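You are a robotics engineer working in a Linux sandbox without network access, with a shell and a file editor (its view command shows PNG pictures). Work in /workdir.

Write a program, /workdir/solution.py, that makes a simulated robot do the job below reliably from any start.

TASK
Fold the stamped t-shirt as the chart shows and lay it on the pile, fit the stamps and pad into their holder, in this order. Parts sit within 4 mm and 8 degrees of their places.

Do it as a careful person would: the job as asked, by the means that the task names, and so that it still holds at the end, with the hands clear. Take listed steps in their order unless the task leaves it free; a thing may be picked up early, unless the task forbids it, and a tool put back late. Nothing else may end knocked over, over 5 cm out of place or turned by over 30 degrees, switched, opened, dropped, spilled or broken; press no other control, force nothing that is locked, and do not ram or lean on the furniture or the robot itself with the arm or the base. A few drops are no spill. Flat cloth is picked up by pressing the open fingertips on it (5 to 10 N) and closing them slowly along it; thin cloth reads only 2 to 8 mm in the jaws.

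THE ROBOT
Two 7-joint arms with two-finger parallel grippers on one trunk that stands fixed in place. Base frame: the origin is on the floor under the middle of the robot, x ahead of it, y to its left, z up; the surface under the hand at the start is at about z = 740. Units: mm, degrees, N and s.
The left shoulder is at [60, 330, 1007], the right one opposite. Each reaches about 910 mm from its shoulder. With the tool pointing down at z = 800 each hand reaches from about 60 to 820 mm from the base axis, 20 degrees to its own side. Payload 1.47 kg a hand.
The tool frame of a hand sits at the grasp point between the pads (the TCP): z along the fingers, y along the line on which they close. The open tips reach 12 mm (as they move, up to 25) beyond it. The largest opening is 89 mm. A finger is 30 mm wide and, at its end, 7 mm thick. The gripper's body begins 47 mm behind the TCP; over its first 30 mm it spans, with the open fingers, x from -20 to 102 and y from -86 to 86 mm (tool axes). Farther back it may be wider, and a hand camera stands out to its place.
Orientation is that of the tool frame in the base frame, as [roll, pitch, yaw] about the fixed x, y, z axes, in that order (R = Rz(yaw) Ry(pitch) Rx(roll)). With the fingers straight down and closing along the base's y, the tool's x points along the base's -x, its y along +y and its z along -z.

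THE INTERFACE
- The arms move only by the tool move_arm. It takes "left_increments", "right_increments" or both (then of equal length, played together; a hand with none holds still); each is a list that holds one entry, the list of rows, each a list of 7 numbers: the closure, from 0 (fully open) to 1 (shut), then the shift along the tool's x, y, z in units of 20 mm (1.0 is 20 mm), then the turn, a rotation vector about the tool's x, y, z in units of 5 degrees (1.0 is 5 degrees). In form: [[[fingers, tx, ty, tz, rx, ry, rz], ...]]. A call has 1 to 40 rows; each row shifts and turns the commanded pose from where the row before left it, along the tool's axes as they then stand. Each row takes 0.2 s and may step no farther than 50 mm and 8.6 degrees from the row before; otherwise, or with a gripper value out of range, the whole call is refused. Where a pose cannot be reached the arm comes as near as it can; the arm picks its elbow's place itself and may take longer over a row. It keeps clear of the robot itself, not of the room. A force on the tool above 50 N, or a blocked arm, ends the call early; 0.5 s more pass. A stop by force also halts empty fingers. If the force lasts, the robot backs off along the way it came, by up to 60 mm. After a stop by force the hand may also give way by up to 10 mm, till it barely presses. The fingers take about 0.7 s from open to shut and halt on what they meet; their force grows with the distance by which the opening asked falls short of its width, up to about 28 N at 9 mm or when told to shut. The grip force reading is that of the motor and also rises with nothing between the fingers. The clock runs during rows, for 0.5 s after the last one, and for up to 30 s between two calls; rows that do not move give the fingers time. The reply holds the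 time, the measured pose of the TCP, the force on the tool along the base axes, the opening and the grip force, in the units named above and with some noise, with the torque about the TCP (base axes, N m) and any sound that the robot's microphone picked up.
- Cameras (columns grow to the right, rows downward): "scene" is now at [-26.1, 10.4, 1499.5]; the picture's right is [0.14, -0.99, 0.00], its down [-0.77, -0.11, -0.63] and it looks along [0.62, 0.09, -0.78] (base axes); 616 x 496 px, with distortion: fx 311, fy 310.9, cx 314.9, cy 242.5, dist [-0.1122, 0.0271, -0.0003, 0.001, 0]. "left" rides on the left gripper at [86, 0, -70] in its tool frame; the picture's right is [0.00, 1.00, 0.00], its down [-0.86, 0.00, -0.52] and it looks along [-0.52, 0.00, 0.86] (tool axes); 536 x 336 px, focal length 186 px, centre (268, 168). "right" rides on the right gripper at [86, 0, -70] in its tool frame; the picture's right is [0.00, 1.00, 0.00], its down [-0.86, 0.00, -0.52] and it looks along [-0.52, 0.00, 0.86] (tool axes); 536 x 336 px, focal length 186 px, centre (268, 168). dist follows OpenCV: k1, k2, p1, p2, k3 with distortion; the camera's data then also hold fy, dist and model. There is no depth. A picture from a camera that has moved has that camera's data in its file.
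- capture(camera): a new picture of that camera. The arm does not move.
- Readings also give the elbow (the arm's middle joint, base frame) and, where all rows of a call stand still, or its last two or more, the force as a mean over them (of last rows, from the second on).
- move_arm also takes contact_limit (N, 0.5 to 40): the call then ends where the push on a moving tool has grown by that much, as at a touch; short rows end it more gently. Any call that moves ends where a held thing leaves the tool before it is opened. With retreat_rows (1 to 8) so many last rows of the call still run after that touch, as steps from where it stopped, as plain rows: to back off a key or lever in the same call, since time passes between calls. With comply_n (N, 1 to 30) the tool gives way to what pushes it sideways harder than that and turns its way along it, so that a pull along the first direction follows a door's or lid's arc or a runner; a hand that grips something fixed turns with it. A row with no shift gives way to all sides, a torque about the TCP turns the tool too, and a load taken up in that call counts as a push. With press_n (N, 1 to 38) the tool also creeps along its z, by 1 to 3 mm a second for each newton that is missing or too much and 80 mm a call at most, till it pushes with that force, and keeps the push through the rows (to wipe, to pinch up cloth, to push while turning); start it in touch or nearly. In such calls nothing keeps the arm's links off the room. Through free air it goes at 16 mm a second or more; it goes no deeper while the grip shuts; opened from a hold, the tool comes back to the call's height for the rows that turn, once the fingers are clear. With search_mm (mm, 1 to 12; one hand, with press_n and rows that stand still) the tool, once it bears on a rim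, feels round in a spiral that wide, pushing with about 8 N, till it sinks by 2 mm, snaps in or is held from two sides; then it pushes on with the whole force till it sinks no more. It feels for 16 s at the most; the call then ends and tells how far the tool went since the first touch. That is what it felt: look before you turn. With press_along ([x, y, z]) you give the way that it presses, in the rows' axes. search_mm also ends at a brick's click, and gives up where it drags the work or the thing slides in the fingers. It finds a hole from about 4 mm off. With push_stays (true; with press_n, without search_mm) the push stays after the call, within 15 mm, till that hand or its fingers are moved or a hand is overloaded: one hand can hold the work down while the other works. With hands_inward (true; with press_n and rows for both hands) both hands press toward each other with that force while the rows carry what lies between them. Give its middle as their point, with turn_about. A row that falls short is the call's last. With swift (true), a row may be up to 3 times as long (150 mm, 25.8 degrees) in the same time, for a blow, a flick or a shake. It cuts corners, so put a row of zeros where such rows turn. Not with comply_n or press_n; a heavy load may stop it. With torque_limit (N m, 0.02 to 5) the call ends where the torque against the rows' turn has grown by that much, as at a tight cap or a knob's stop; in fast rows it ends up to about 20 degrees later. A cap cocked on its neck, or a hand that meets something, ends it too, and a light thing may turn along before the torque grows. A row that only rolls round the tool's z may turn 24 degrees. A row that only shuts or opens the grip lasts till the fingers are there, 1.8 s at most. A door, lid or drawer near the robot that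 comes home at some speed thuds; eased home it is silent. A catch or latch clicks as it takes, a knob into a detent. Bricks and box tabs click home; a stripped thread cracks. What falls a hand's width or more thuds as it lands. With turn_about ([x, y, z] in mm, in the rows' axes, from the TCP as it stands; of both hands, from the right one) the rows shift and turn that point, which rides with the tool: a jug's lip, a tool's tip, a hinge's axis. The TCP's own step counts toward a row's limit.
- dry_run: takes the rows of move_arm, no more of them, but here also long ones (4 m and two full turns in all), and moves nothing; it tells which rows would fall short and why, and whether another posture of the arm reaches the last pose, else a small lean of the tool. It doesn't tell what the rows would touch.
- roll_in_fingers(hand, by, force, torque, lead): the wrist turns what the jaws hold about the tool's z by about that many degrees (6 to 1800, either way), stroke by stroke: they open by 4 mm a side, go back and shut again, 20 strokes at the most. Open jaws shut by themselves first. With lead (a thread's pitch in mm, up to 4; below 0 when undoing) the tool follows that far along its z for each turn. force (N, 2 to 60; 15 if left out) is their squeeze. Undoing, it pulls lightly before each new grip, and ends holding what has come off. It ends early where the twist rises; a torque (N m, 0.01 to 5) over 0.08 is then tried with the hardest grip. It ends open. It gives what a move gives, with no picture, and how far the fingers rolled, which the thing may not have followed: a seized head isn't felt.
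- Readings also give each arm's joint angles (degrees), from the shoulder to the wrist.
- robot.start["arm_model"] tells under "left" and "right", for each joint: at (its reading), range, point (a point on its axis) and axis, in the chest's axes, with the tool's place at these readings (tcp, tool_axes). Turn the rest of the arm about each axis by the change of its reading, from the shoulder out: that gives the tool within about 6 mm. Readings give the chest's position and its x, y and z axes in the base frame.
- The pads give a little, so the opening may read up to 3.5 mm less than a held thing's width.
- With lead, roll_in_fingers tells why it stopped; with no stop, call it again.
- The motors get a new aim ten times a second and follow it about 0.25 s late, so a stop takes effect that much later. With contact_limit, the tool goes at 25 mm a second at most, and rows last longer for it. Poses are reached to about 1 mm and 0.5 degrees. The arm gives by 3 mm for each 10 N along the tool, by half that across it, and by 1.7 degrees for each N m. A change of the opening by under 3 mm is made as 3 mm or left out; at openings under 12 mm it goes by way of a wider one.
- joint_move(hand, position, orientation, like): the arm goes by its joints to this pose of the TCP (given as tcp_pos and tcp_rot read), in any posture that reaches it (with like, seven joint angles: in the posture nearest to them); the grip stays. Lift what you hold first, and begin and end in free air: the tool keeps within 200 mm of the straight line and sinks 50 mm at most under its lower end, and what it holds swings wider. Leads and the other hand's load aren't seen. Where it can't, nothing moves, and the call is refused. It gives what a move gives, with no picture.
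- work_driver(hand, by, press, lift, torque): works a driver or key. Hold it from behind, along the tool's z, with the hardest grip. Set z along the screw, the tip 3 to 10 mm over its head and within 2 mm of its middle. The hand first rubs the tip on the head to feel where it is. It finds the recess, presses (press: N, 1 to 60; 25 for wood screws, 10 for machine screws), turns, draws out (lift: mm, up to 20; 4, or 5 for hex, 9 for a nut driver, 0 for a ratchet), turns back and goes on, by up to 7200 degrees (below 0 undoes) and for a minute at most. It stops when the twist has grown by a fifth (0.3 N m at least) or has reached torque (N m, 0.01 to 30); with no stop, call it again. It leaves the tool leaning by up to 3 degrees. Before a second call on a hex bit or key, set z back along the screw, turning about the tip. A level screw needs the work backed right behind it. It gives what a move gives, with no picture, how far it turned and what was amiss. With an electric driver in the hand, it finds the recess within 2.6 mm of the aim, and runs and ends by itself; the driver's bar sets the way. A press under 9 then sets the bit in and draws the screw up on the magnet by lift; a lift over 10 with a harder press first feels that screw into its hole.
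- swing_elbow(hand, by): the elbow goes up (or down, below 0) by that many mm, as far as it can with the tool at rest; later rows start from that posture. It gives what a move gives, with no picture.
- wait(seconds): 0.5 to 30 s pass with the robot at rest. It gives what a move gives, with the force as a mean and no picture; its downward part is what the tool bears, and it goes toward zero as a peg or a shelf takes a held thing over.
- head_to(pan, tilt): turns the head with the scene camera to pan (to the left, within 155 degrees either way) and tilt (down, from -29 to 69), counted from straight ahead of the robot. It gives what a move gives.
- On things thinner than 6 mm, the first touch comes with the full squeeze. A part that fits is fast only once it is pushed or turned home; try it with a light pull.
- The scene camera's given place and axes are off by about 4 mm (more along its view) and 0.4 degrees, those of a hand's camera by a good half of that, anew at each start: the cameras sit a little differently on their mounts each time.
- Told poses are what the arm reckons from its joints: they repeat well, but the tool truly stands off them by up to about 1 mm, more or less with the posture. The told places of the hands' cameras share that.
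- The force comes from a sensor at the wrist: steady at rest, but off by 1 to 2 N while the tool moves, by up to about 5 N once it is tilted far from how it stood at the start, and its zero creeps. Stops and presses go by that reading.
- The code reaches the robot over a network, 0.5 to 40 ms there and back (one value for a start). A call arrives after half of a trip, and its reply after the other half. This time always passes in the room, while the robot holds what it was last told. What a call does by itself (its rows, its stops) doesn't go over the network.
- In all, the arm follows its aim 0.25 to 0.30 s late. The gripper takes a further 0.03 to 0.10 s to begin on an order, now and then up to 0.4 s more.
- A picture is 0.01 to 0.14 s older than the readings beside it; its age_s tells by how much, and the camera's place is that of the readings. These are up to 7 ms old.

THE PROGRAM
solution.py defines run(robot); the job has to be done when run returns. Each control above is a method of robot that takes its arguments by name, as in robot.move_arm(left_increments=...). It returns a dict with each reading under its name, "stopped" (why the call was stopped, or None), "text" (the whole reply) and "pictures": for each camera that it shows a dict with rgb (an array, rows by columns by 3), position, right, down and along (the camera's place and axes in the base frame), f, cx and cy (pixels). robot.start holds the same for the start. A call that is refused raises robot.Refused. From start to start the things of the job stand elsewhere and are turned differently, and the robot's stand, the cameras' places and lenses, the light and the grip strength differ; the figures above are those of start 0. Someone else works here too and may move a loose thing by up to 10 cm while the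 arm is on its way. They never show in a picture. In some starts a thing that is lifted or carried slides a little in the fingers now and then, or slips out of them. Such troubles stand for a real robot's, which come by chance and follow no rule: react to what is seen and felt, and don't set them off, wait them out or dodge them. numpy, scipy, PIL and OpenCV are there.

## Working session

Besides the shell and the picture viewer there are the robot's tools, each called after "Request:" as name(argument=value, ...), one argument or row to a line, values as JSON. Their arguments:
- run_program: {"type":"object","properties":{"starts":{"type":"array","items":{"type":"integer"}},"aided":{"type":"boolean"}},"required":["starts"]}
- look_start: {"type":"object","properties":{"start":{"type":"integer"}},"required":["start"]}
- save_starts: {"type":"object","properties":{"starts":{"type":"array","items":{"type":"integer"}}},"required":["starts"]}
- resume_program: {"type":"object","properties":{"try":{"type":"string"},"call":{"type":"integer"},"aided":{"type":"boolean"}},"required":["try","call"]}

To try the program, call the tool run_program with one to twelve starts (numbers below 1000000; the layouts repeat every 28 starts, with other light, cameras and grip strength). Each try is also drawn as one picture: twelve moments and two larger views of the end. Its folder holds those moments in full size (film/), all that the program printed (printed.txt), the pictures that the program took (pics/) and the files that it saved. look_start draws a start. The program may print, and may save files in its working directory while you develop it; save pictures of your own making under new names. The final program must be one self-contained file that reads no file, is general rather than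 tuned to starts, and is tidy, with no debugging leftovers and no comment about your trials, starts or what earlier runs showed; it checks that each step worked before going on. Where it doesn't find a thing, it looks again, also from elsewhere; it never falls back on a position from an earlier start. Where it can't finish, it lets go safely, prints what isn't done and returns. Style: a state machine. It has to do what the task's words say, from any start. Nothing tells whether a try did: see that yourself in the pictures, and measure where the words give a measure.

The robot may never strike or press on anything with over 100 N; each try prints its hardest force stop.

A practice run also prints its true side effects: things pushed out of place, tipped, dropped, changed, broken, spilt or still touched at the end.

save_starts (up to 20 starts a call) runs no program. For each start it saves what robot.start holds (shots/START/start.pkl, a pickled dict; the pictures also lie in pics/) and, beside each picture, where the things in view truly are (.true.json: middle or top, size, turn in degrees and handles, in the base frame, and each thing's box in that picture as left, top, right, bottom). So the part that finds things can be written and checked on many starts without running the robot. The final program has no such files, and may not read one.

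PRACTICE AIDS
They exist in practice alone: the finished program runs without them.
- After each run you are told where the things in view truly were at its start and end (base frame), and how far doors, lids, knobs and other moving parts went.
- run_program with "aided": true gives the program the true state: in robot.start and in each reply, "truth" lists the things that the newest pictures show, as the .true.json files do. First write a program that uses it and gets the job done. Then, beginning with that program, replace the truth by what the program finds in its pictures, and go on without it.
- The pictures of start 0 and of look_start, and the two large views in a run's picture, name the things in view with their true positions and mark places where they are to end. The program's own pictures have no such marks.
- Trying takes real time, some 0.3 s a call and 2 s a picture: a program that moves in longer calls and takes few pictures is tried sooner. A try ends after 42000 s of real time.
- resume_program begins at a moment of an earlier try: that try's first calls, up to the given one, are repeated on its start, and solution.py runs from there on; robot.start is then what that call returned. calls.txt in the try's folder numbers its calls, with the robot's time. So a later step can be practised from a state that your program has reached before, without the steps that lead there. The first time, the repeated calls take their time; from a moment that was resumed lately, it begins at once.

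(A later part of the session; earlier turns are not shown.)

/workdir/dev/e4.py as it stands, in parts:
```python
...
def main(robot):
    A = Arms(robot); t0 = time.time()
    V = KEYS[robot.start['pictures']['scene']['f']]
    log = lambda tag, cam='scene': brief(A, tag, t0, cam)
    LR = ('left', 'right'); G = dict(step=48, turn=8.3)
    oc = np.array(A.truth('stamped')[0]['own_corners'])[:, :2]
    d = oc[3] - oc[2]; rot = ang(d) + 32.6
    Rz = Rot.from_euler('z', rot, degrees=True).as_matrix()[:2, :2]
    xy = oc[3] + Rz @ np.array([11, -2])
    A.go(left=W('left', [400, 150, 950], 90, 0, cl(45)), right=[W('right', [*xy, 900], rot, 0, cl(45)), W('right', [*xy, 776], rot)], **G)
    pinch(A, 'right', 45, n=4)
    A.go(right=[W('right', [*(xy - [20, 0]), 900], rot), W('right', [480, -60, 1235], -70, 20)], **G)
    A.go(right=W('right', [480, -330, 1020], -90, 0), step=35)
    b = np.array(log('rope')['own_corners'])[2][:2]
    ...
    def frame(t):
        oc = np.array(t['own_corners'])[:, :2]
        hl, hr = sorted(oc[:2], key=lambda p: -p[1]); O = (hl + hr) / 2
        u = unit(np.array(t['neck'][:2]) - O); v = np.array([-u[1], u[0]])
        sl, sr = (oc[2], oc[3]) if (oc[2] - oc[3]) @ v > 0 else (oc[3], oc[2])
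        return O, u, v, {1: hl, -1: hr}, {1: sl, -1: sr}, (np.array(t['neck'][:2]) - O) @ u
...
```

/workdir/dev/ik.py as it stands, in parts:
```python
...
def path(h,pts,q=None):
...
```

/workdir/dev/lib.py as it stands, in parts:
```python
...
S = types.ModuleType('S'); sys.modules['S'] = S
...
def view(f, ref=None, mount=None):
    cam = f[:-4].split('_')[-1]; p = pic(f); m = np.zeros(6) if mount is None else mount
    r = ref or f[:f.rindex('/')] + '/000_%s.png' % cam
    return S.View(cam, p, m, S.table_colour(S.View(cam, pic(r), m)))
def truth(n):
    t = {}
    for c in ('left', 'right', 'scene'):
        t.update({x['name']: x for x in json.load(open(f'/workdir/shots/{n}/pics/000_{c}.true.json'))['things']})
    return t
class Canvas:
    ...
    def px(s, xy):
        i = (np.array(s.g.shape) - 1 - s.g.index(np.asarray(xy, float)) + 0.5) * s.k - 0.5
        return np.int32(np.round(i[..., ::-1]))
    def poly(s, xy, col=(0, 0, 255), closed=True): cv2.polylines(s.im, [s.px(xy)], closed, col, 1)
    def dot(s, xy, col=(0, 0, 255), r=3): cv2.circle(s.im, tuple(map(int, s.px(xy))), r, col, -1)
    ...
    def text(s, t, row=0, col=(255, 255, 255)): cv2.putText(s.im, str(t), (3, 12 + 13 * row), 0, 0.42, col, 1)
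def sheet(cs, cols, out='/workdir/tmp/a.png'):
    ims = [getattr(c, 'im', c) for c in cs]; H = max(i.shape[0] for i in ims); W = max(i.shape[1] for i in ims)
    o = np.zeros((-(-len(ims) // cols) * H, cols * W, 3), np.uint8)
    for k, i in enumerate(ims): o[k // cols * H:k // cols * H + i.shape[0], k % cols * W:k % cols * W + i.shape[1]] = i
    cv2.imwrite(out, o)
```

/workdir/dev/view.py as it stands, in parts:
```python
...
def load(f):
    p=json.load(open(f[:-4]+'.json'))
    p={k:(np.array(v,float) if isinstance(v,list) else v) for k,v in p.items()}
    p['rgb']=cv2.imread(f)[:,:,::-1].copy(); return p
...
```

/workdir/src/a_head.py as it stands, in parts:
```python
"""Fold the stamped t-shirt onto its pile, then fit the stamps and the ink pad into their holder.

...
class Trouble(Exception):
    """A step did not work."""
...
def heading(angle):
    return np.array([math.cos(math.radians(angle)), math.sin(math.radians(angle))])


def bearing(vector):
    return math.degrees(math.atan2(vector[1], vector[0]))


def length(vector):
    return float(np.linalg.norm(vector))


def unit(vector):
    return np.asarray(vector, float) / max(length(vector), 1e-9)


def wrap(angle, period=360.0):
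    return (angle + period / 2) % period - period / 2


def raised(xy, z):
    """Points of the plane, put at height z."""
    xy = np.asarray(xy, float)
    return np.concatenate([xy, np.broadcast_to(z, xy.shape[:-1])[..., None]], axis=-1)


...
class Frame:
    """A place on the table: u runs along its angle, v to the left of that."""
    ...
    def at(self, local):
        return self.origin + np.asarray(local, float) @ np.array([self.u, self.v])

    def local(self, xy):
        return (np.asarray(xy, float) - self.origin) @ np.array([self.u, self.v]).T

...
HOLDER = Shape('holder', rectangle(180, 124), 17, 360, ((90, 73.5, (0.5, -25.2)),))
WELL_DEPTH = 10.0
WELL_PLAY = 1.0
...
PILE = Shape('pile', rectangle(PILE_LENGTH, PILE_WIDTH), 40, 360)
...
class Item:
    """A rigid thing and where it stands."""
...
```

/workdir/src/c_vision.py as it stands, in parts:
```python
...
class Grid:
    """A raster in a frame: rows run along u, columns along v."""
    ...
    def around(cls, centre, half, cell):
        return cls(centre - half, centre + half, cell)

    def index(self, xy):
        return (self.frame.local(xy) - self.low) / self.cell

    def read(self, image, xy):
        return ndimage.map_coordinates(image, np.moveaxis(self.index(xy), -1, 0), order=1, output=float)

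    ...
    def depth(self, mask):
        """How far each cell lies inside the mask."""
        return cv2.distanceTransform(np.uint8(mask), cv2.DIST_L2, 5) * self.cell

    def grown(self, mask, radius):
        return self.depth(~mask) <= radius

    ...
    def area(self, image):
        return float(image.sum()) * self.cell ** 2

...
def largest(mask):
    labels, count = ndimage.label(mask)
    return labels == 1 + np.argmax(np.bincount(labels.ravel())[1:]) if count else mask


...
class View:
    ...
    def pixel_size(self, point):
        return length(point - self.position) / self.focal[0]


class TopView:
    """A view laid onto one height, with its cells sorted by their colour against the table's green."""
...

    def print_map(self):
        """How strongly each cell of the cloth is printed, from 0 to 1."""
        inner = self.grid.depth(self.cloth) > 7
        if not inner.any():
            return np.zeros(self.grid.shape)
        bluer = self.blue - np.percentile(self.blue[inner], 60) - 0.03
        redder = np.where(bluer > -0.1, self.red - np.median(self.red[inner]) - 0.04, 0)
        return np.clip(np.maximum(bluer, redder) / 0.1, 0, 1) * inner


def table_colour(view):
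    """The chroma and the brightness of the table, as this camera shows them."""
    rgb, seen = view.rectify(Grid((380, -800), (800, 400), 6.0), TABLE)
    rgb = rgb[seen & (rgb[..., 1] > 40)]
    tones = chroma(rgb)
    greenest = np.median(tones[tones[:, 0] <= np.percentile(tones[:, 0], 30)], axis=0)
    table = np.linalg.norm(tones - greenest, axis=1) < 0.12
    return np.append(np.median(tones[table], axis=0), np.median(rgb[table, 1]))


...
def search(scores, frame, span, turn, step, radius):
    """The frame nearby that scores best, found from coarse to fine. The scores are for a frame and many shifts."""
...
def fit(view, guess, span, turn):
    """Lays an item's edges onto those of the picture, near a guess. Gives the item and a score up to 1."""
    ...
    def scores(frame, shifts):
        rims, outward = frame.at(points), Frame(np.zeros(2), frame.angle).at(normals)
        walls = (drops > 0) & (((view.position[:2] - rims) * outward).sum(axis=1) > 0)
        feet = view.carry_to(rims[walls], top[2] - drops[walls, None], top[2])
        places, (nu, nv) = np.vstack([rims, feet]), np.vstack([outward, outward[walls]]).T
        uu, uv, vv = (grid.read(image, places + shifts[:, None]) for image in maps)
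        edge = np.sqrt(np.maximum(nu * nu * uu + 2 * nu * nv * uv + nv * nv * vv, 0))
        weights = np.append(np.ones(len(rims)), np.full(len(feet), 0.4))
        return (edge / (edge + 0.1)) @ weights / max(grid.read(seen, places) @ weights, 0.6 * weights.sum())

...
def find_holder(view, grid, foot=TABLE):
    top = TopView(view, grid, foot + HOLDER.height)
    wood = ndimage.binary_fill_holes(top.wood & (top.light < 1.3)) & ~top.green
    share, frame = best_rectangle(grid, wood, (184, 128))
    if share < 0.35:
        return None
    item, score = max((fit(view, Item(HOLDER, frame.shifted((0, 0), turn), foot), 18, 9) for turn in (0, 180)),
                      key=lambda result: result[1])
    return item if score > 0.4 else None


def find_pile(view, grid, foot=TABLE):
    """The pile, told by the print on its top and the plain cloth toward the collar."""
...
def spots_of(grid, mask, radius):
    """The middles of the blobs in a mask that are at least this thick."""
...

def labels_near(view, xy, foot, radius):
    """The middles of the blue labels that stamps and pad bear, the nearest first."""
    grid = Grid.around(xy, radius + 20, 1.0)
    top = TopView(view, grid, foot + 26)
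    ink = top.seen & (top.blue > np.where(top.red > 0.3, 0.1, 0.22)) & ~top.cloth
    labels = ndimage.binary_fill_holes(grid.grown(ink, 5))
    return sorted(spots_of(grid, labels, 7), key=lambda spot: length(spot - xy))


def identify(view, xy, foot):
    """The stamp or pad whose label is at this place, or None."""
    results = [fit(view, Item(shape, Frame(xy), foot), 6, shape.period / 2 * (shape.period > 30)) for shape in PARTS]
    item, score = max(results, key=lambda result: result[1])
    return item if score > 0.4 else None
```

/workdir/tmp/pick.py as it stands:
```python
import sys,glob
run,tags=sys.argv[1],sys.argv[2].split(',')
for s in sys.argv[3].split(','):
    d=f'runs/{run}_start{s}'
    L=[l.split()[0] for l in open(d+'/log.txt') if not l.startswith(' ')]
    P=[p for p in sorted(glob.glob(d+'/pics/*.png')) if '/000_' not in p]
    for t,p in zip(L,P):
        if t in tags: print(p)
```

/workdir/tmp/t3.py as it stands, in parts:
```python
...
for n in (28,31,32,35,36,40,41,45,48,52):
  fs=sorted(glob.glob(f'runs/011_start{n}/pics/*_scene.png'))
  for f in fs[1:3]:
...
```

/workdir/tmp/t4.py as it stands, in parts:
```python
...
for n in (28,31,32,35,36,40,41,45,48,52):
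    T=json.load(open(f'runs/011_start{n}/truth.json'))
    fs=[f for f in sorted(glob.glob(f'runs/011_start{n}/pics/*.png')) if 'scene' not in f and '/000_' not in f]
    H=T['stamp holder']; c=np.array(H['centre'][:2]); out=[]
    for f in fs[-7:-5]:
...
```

View /workdir/tmp/a.png

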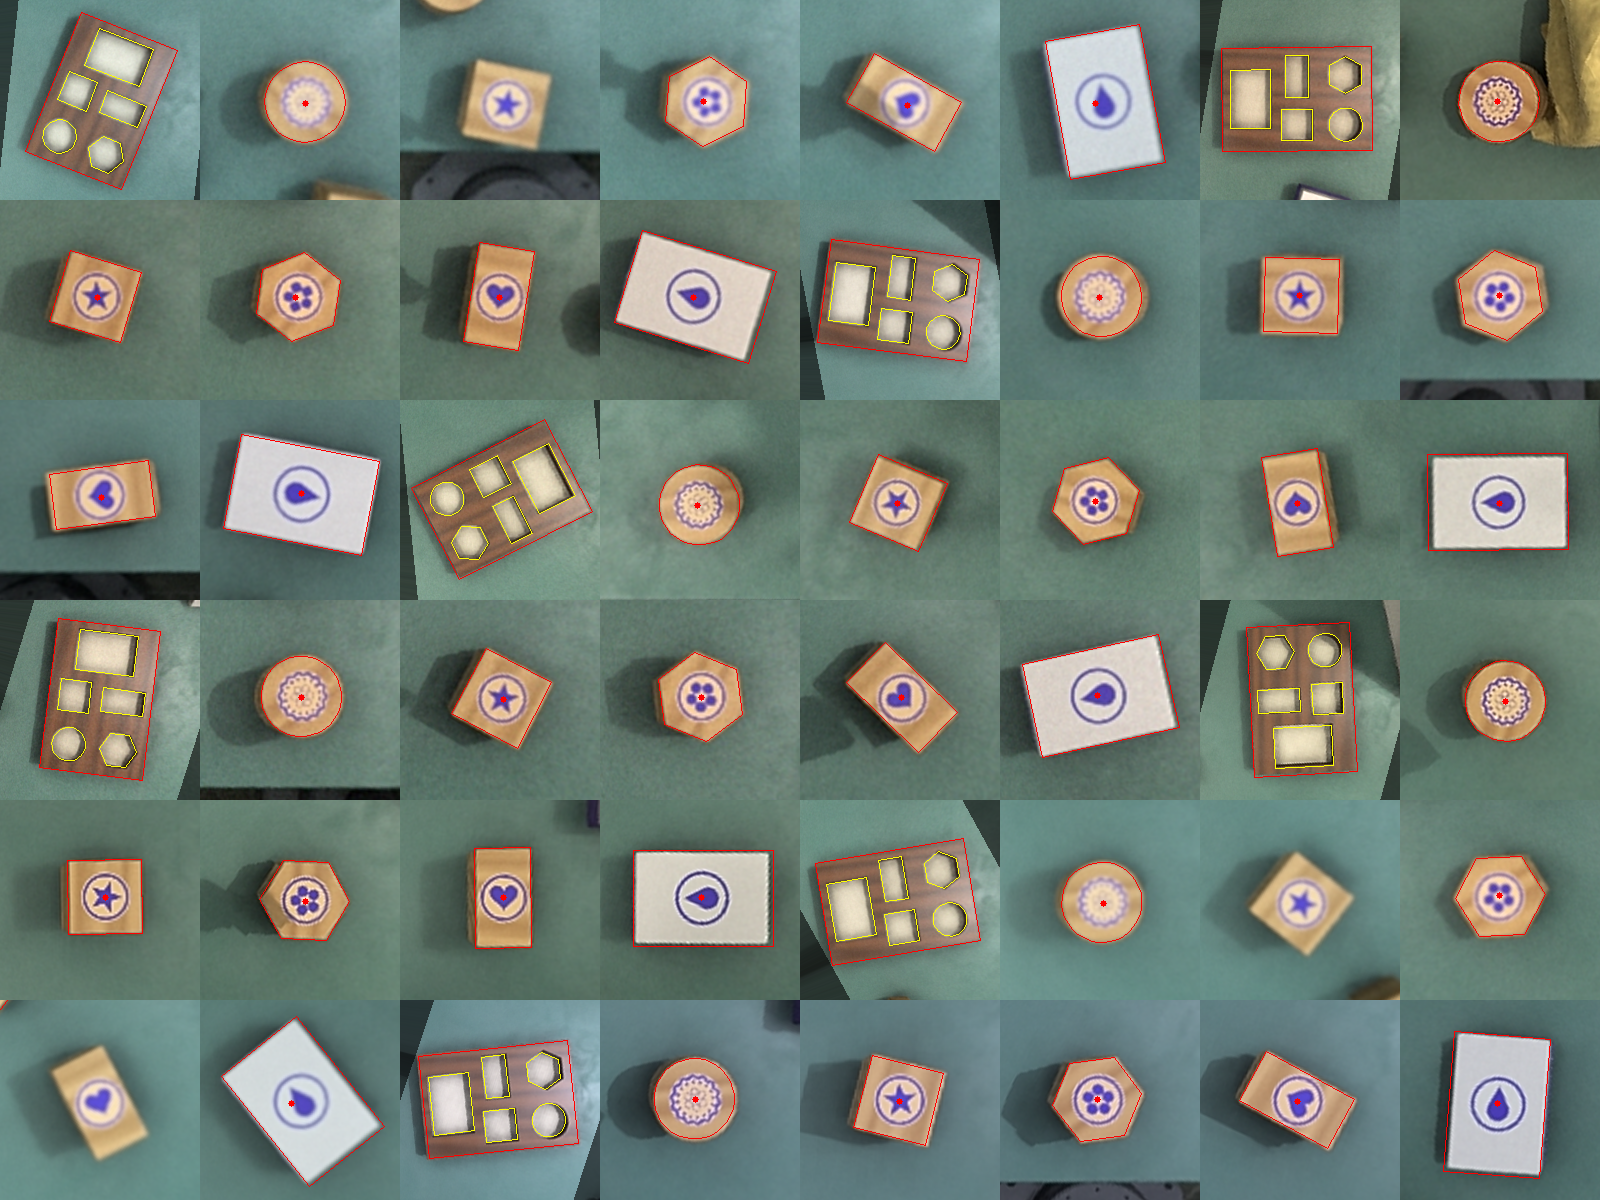

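```bash
cd /workdir; cat > src/e_cloth.py <<'EOF'
# ---------------------------------------------------------------- seeing the shirt

@dataclass(frozen=True)
class Tip:
    """A corner of the cloth's outline. Its bulk is 0.5 on a straight edge and less the more it juts out."""
    point: np.ndarray
    way: np.ndarray
    bulk: float

    def inset(self, by):
        return self.point - by * self.way


class Cloth:
    """The shirt as the head sees it, taken to lie at one height."""

    def __init__(self, view, grid, z, allowed):
        top = TopView(view, grid, z)
        self.grid = grid
        self.mask = largest(top.cloth & allowed)
        if grid.area(self.mask) < 8000:
            raise Trouble('the shirt is not in sight')
        self.mask = grid.depth(self.mask) > max(0.8 * view.pixel_size(raised(self.middle, z)), grid.cell)
        self.soft = grid.blur(self.mask, 4)
        self.printed = grid.area(top.print_map() * self.mask)

    @property
    def points(self):
        return self.grid.xy[self.mask]

    @property
    def middle(self):
        return self.points.mean(axis=0)

    @property
    def outline(self):
        contour = max(cv2.findContours(np.uint8(self.mask), cv2.RETR_EXTERNAL, cv2.CHAIN_APPROX_NONE)[0], key=len)
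        return self.grid.xy[contour[:, 0, 1], contour[:, 0, 0]]

    def covers(self, xy):
        return self.grid.read(self.soft, xy)

    def tips(self):
        outline, points, tips = self.outline, self.points, []
        bulks = self.grid.read(self.grid.blur(self.mask, 20), outline)
        while bulks.min() < 0.42:
            point = outline[bulks.argmin()]
            body = points[np.linalg.norm(points - point, axis=1) < 50].mean(axis=0)
            tips.append(Tip(point, unit(point - body), bulks.min()))
            bulks[np.linalg.norm(outline - point, axis=1) < 45] = 1
        return tips

    def match(self, points, normals, guess, span, turn):
        """Lays edges onto the outline. Gives their frame and the share of them that was found."""
        for blur in (14, 4):
            soft = self.grid.blur(self.mask, blur)

            def scores(frame, shifts):
                inner, outer = (self.grid.read(soft, frame.at(points + side * normals) + shifts[:, None])
                                for side in (-2.5 * blur, 2.5 * blur))
                return (inner - outer).mean(axis=1)

            guess, score = search(scores, guess, span, turn, max(blur, span / 6), 150)
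            span, turn = 12, 4
        return guess, score


EOF
cat > tmp/t5.py <<'EOF'
import sys,subprocess,re; sys.path.insert(0,'dev')
from lib import *
tag=sys.argv[1]; cs=[]
for n in (18,46,74,102,130,158,186,214,242,270,298,326):
    L=[l for l in open(f'runs/008_start{n}/log.txt') if l.startswith(tag+' ')]
    fs=subprocess.check_output(['python3','tmp/pick.py','008',tag,str(n)]).decode().split()
    for f,l in list(zip(fs,L))[-1:]:
        oc=np.array(eval(re.search(r'\| (\[.*?\]\]) n',l).group(1)))
        g=S.Grid(*eval(sys.argv[2]),2.0); v=view(f); c=S.Cloth(v,g,745,g.xy[...,1]>-440); k=Canvas(v,g,745,float(sys.argv[3])); k.text(f'{n} {c.printed:.0f} {g.area(c.mask):.0f}')
        for p,col in zip(oc,((255,0,0),(255,255,0),(0,0,255),(0,0,255))): k.dot(p[:2],col)
        for t in c.tips(): k.poly([t.point,t.point+30*t.way],(255,0,255)); cv2.putText(k.im,'%.2f'%t.bulk,tuple(map(int,k.px(t.point+45*t.way+[0,15]))),0,0.4,(255,255,255),1)
        cs.append(k)
sheet(cs,4)
EOF
python3 tmp/t5.py rope "(300,-330),(680,100)" 1.8; cp tmp/a.png tmp/b.png;  python3 tmp/t5.py laid "(300,-440),(800,120)" 1.3; grep -h "^half " runs/008_start*/log.txt | sed 's/.*top/top/' | cut -c1-10 | tr '\n' ' '
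```

```text
top780.0 o top790.0 o top782.0 o top779.0 o top788.0 o top778.0 o top782.0 o top786.0 o top789.0 o top781.0 o top778.0 o 
```

View /workdir/tmp/b.png

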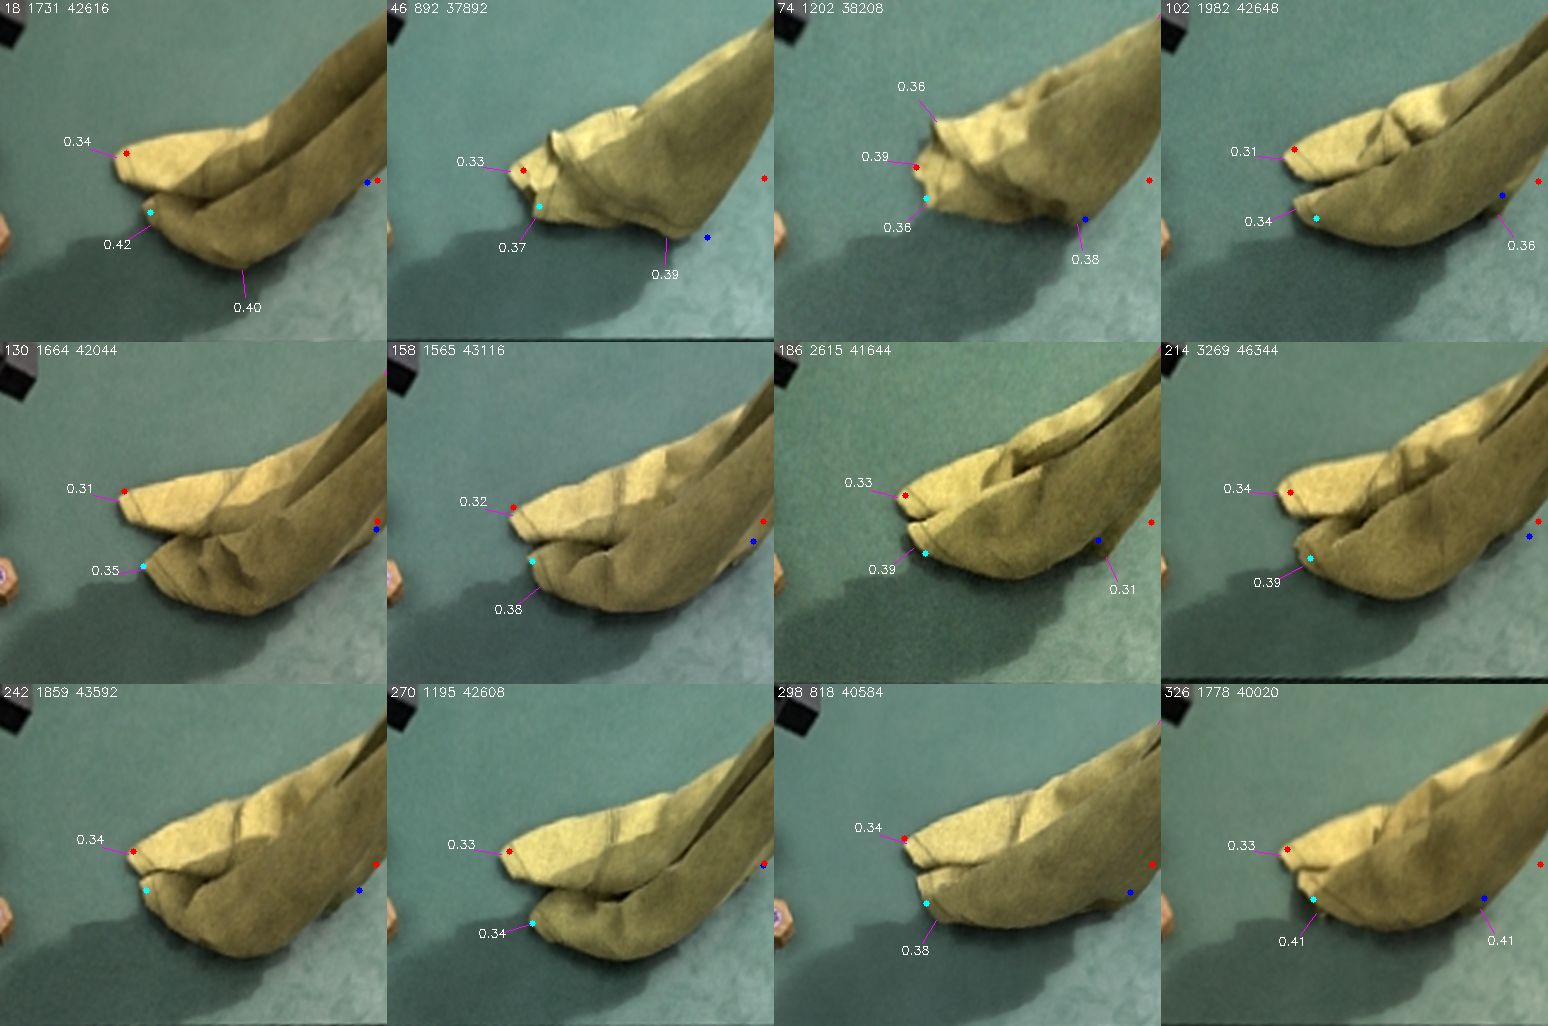

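View /workdir/tmp/a.png

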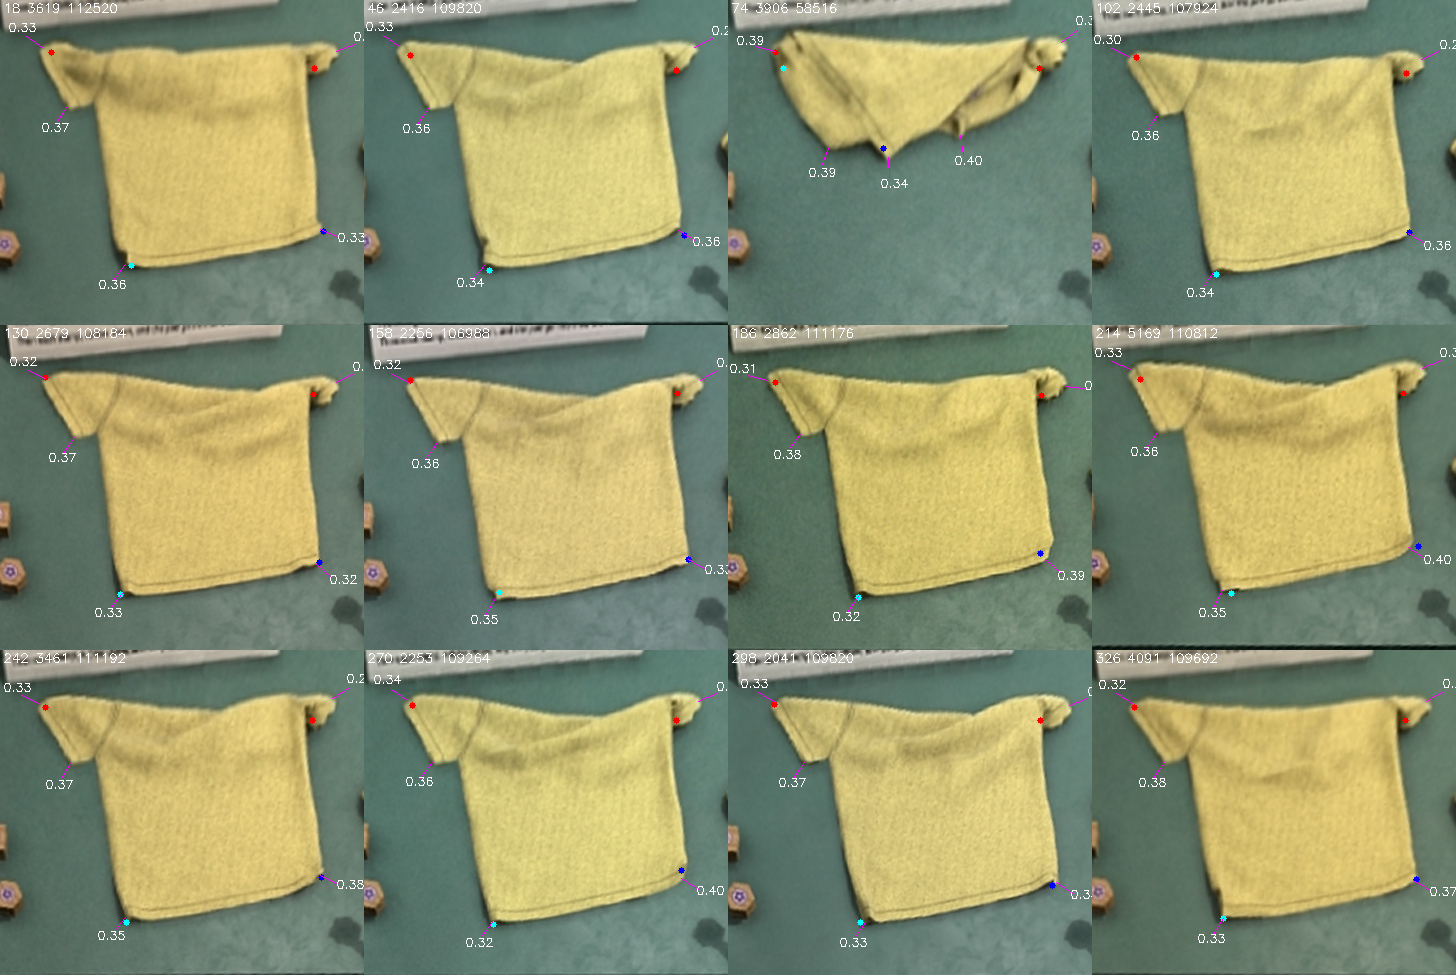

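```bash
cd /workdir; python3 - <<'EOF'
p='src/c_vision.py'; s=open(p).read()
old=s[s.index("    def print_map(self):"):s.index("def table_colour")]
s=s.replace(old,'''    def print_map(self):
        """How strongly each cell of the cloth is printed, from 0 to 1."""
        inner = self.grid.depth(self.cloth) > 9
        if not inner.any():
            return np.zeros(self.grid.shape)
        bluer = self.grid.blur(self.blue, 3) - np.percentile(self.blue[inner], 65) - 0.045
        redder = np.where(bluer > -0.09, self.grid.blur(self.red, 3) - np.median(self.red[inner]) - 0.05, 0)
        return np.clip(np.maximum(bluer, redder) / 0.06, 0, 1) * inner


''')
s=s.replace("return cv2.distanceTransform(np.uint8(mask), cv2.DIST_L2, 5) * self.cell","return np.minimum(cv2.distanceTransform(np.uint8(mask), cv2.DIST_L2, 5), 1e4) * self.cell")
s=s.replace("(edge / (edge + 0.1))","(edge / (edge + 0.2))")
s=s.replace("return item if score > 0.4 else None\n\n\ndef find_pile","return item if score > 0.25 else None\n\n\ndef find_pile")
old=s[s.index("def labels_near"):]
s=s.replace(old,'''def labels_near(view, xy, foot, radius):
    """The middles of the blue labels that stamps and pad bear, the nearest first."""
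    grid = Grid.around(xy, radius + 15, 1.0)
    top = TopView(view, grid, foot + 26)
    ink = top.seen & (top.light > 0.25) & (top.blue - 0.45 * np.abs(top.red - 0.4) > 0.07) & ~top.cloth
    labels = ndimage.binary_fill_holes(grid.grown(ink, 6))
    return sorted((spot for spot in spots_of(grid, labels, 6) if length(spot - xy) < radius),
                  key=lambda spot: length(spot - xy))


def identify(view, xy, foot, shapes):
    """The stamp or pad whose label is at this place, or None."""
    item, score = max((fit(view, Item(shape, Frame(xy), foot), 6, shape.period / 2) for shape in shapes),
                      key=lambda result: result[1])
    return item if score > 0.36 else None


''')
open(p,'w').write(s)
p='src/a_head.py'; s=open(p).read()
s=s.replace("WELL_DEPTH = 10.0","WELL_DEPTH = 9.0")
open(p,'w').write(s)
EOF
python3 tmp/t4.py | grep -E "holder|round|hexa|BAD|no lab" | cut -c1-100; cat > tmp/t6.py <<'EOF'
import sys; sys.path.insert(0,'dev')
from lib import *
np.set_printoptions(suppress=True,precision=1,linewidth=200)
cs=[]
for n in (28,31,32,35,36,40,41,45,48,52):
    T=json.load(open(f'runs/011_start{n}/truth.json')); oc=np.array(T['stamped t-shirt']['own_corners'])[:,:2]
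    rot=S.bearing(oc[3]-oc[2])+32.6; F=S.Frame(oc[3],rot); v=view(sorted(glob.glob(f'runs/011_start{n}/pics/*_scene.png'))[1])
    H=T['stamp holder']; h=S.find_holder(v,S.ROOM); err=h.frame.origin-H['centre'][:2]
    c0=np.array(T['stamped t-shirt']['centre'][:2]); g=S.Grid.around(c0,200,2.0); c=S.Cloth(v,g,755,np.linalg.norm(g.xy-c0,axis=-1)<175)
    k=Canvas(v,g,755,1.6); k.dot(F.at((11,-2))+err); cs.append(k); k.text(f'{n} {c.printed:.0f}')
    for t in c.tips(): k.poly([t.point,t.point+30*t.way],(255,0,255)); cv2.putText(k.im,'%.2f'%t.bulk,tuple(map(int,k.px(t.point+45*t.way+[0,15]))),0,0.4,(255,255,255),1)
    t=max(c.tips(),key=lambda t:t.point@S.heading(-40)); print(n,round(rot),F.local(t.point-err),round(S.bearing(t.way)-rot),round(t.bulk,2))
    fs=[f for f in sorted(glob.glob(f'runs/011_start{n}/pics/*_right.png')) if '/000_' not in f][:2]
    P=[x for f in fs for x in json.load(open(f[:-4]+'.true.json'))['things'] if 'folded' in x['name'] and x['centre'][2]>760]
    if n in (32,35,52) or not P: continue
    PF=S.Frame(np.array(P[0]['centre'][:2],float),P[0]['yaw']+90)
    for f in fs:
        w=view(f); p=S.find_pile(w,S.Grid.around(PF.origin,200,2.0)); print('     pile',p and (PF.local(p.frame.origin),round(S.wrap(p.frame.angle-PF.angle),1)))
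    k=Canvas(w,S.Grid((-140,-140),(140,140),0.875,PF),780); cs.append(k)
    for m in S.PRINT_MARKS: k.dot(PF.at(m),r=2)
    k.poly(PF.at(S.PILE.outline))
sheet(cs,5)
EOF
python3 tmp/t6.py
```

```text
28 holder [-0.4 -1. ] 0.3 0.39 [-1.9 -2.3] 0.3 0.39
   round  OK  [-2. -3.] [-1.3 -2.7] -4.3 [0.16, 0.34, 0.28, 0.47, 0.5] 0.37
   hexago OK  [ 0. -2.] [-1.  -3.4] 0.8 [0.15, 0.33, 0.28, 0.5, 0.44] 0.36
31 holder [-2.3 -1.9] 0.4 0.42 [0.4 2.6] 0.3 0.41
   round  OK  [-1.  1.] [-1.   0.2] -28.4 [0.25, 0.43, 0.39, 0.54, 0.63] 0.36
   hexago OK  [1. 1.] [1.3 0.7] -0.3 [0.18, 0.38, 0.32, 0.59, 0.54] 0.37
32 holder [ 1.8 -2.6] 0.3 0.4 [-1.3  0.9] 0.6 0.35
   round  OK  [1. 0.] [ 1.4 -1. ] 25.9 [0.18, 0.36, 0.32, 0.5, 0.5] 0.38
   hexago OK  [1. 0.] [ 2.  -0.6] -0.3 [0.21, 0.35, 0.32, 0.52, 0.44] 0.45
35 holder [-1.   1.4] 0.3 0.39 [-0.2 -3.2] 0.3 0.38
   round  OK  [-3.  1.] [-2.7 -0. ] -8.2 [0.15, 0.36, 0.3, 0.45, 0.51] 0.37
   hexago OK  [-1.  2.] [-0.7  1.7] -0.6 [0.17, 0.39, 0.32, 0.55, 0.53] 0.36
36 holder [-0.7  0.4] -0.1 0.46 [ 0.1 -1. ] -0.1 0.46
   round  OK  [ 2. -2.] [ 1.5 -0.9] 12.5 [0.18, 0.37, 0.32, 0.53, 0.58] 0.36
   hexago OK  [ 1. -1.] [ 1.3 -0.5] -0.4 [0.18, 0.38, 0.33, 0.59, 0.51] 0.36
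40 holder [-2.7  1.9] -0.1 0.41 [-0.4 -3. ] -0.0 0.41
   round  OK  [-1. -3.] [-0.8 -2.9] 18.4 [0.14, 0.39, 0.31, 0.5, 0.59] 0.38
   hexago OK  [-1. -3.] [-0.5 -2.7] 0.2 [0.16, 0.38, 0.33, 0.57, 0.54] 0.38
41 holder [ 1.4 -2.3] -0.4 0.43 [-3.   1.8] -0.4 0.41
   round  OK  [-1. -2.] [-1.3 -1.2] -29.7 [0.12, 0.35, 0.26, 0.48, 0.51] 0.38
   hexago OK  [1. 0.] [ 1.6 -0.4] -0.7 [0.18, 0.37, 0.32, 0.56, 0.49] 0.38
45 holder [ 0.4 -1.5] -0.1 0.4 [-0.1  0.8] -0.2 0.35
   round  OK  [0. 2.] [0.4 2.7] 3.6 [0.15, 0.35, 0.29, 0.5, 0.54] 0.38
   hexago OK  [0. 1.] [-0.1  1.2] -0.8 [0.18, 0.34, 0.32, 0.56, 0.47] 0.36
48 holder [ 2.7 -0.1] -0.0 0.45 [-0.7 -0.9] -0.0 0.43
   round  OK  [-2. -1.] [-1. -1.] -12.8 [0.17, 0.37, 0.3, 0.52, 0.56] 0.37
   hexago OK  [-2. -1.] [-1.5 -0.9] -0.5 [0.19, 0.36, 0.33, 0.57, 0.5] 0.38
52 holder [-1.6 -2.2] -0.3 0.45 [-0.2  4.6] -0.3 0.44
   round  OK  [-2. -2.] [-1.5 -2.4] 10.9 [0.17, 0.38, 0.32, 0.54, 0.57] 0.36
   hexago OK  [-1. -2.] [-0.4 -2.9] 0.0 [0.24, 0.38, 0.35, 0.57, 0.48] 0.39
28 -36 [43.9 16.3] 0 0.38Traceback (most recent call last):
  File "/workdir/tmp/t6.py", line 14, in <module>
    P=[x for f in fs for x in json.load(open(f[:-4]+'.true.json'))['things'] if 'folded' in x['name'] and x['centre'][2]>760]
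                                        ~~~~^^^^^^^^^^^^^^^^^^^^^
FileNotFoundError: [Errno 2] No such file or directory: 'runs/011_start28/pics/008_right.true.json'
```

View /workdir/tmp/a.png

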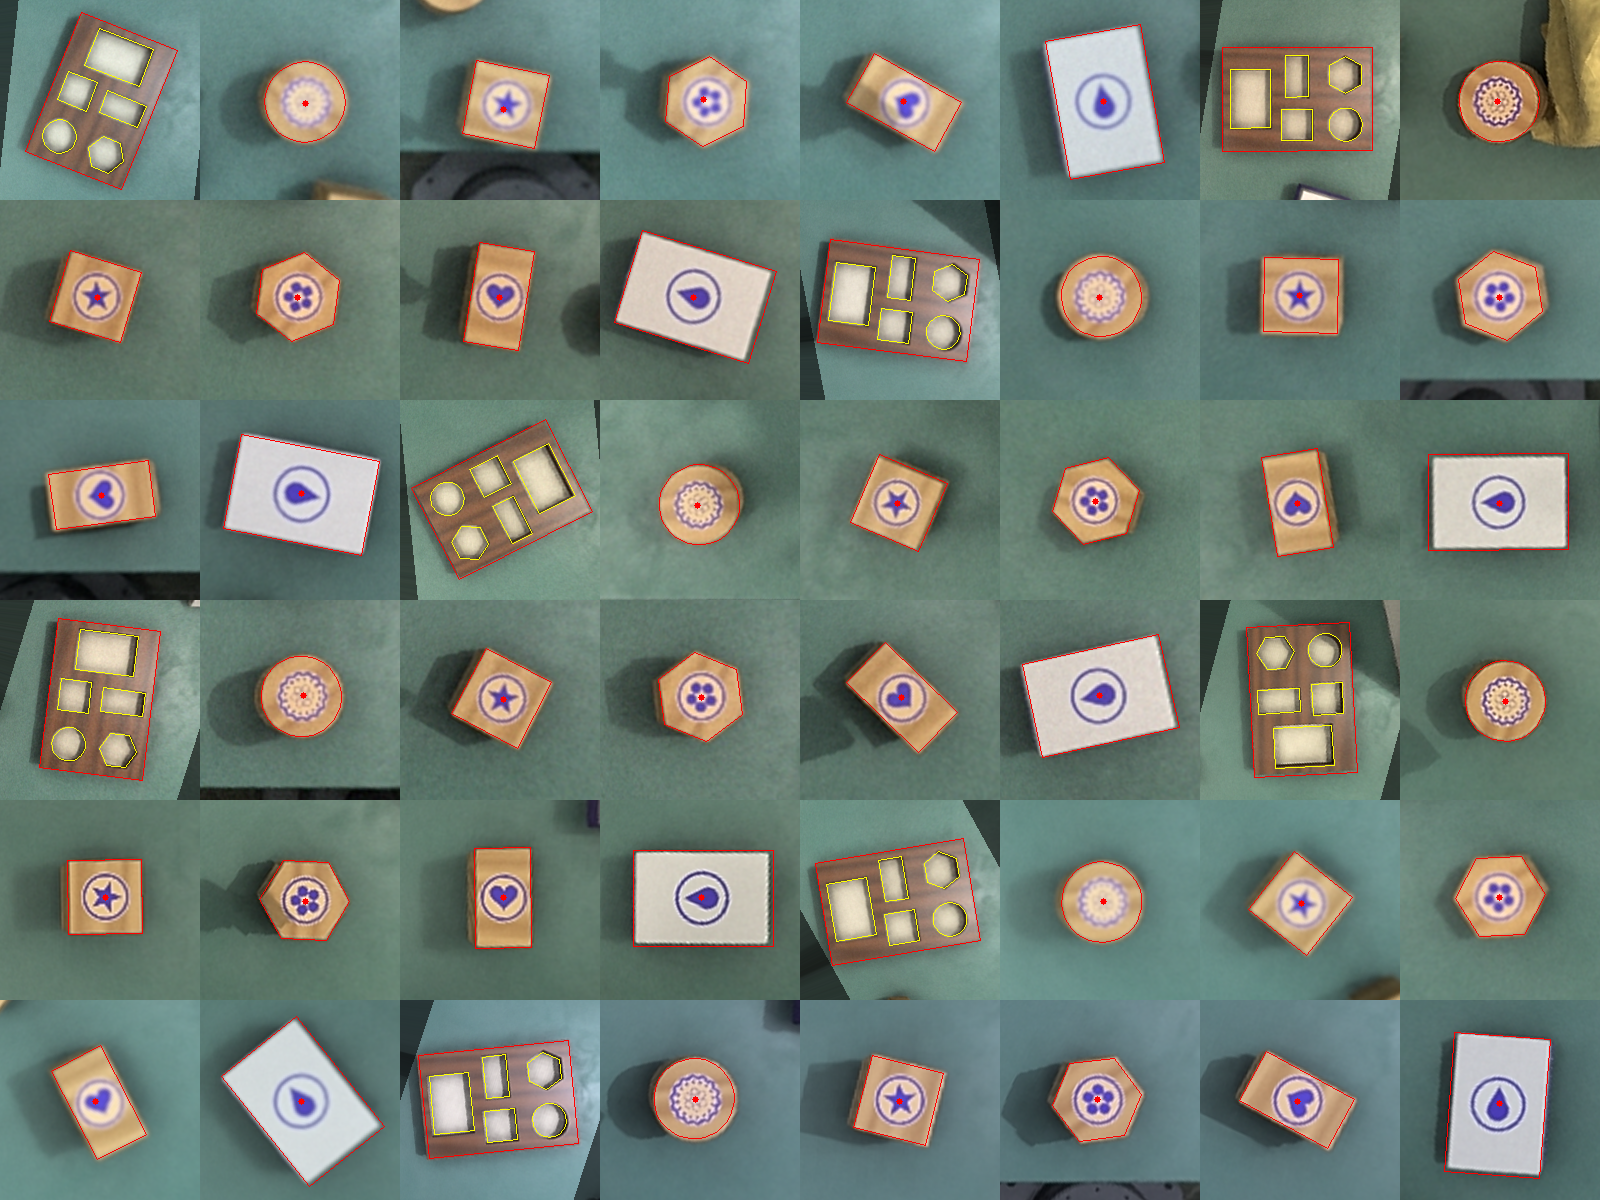

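```bash
cd /workdir; python3 - <<'EOF'
s=open('tmp/t6.py').read()
s=s.replace("P=[x for f in fs for x in json.load(open(f[:-4]+'.true.json'))['things'] if 'folded' in x['name'] and x['centre'][2]>760]",
"P={28:(529,-402,-111),31:(578,-653,-75),36:(533,-526,-117),40:(448,-542,-76),41:(610,-657,-75),48:(380,-403,-64)}.get(n); P=P and [dict(centre=P[:2],yaw=P[2])]")
open('tmp/t6.py','w').write(s)
EOF
python3 tmp/t6.py
```

```text
28 -36 [43.9 16.3] 0 0.38
     pile (array([1.1, 1.8]), np.float64(0.3))
     pile (array([-0.6,  2. ]), np.float64(-0.1))
31 -15 [44.5  3.9] -13 0.34
     pile (array([3.6, 1.6]), np.float64(0.6))
     pile (array([-3.2,  2.9]), np.float64(0.6))
32 -16 [47. -7.] -16 0.32
35 -9 [ 42.9 -22.7] -21 0.31
36 -47 [36.2  0.8] -12 0.37
     pile (array([-1.4,  2.2]), np.float64(1.2))
     pile (array([0.4, 3.5]), np.float64(0.5))
40 -20 [45.6  3.2] -8 0.31
     pile (array([1.3, 1.2]), np.float64(0.8))
     pile (array([0.8, 0.8]), np.float64(0.5))
41 -12 [45.8  4.4] -4 0.34
     pile (array([2.4, 8.1]), np.float64(0.6))
     pile (array([-2.4,  0.1]), np.float64(0.3))
45 -25 [38.5  9.1] -1 0.35
48 -16 [ 21.8 -17.1] -40 0.37
     pile (array([3.4, 6.6]), np.float64(1.3))
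     pile (array([ 1.8, -1.3]), np.float64(1.0))
52 -39 [51.9 -1.7] -14 0.33
```

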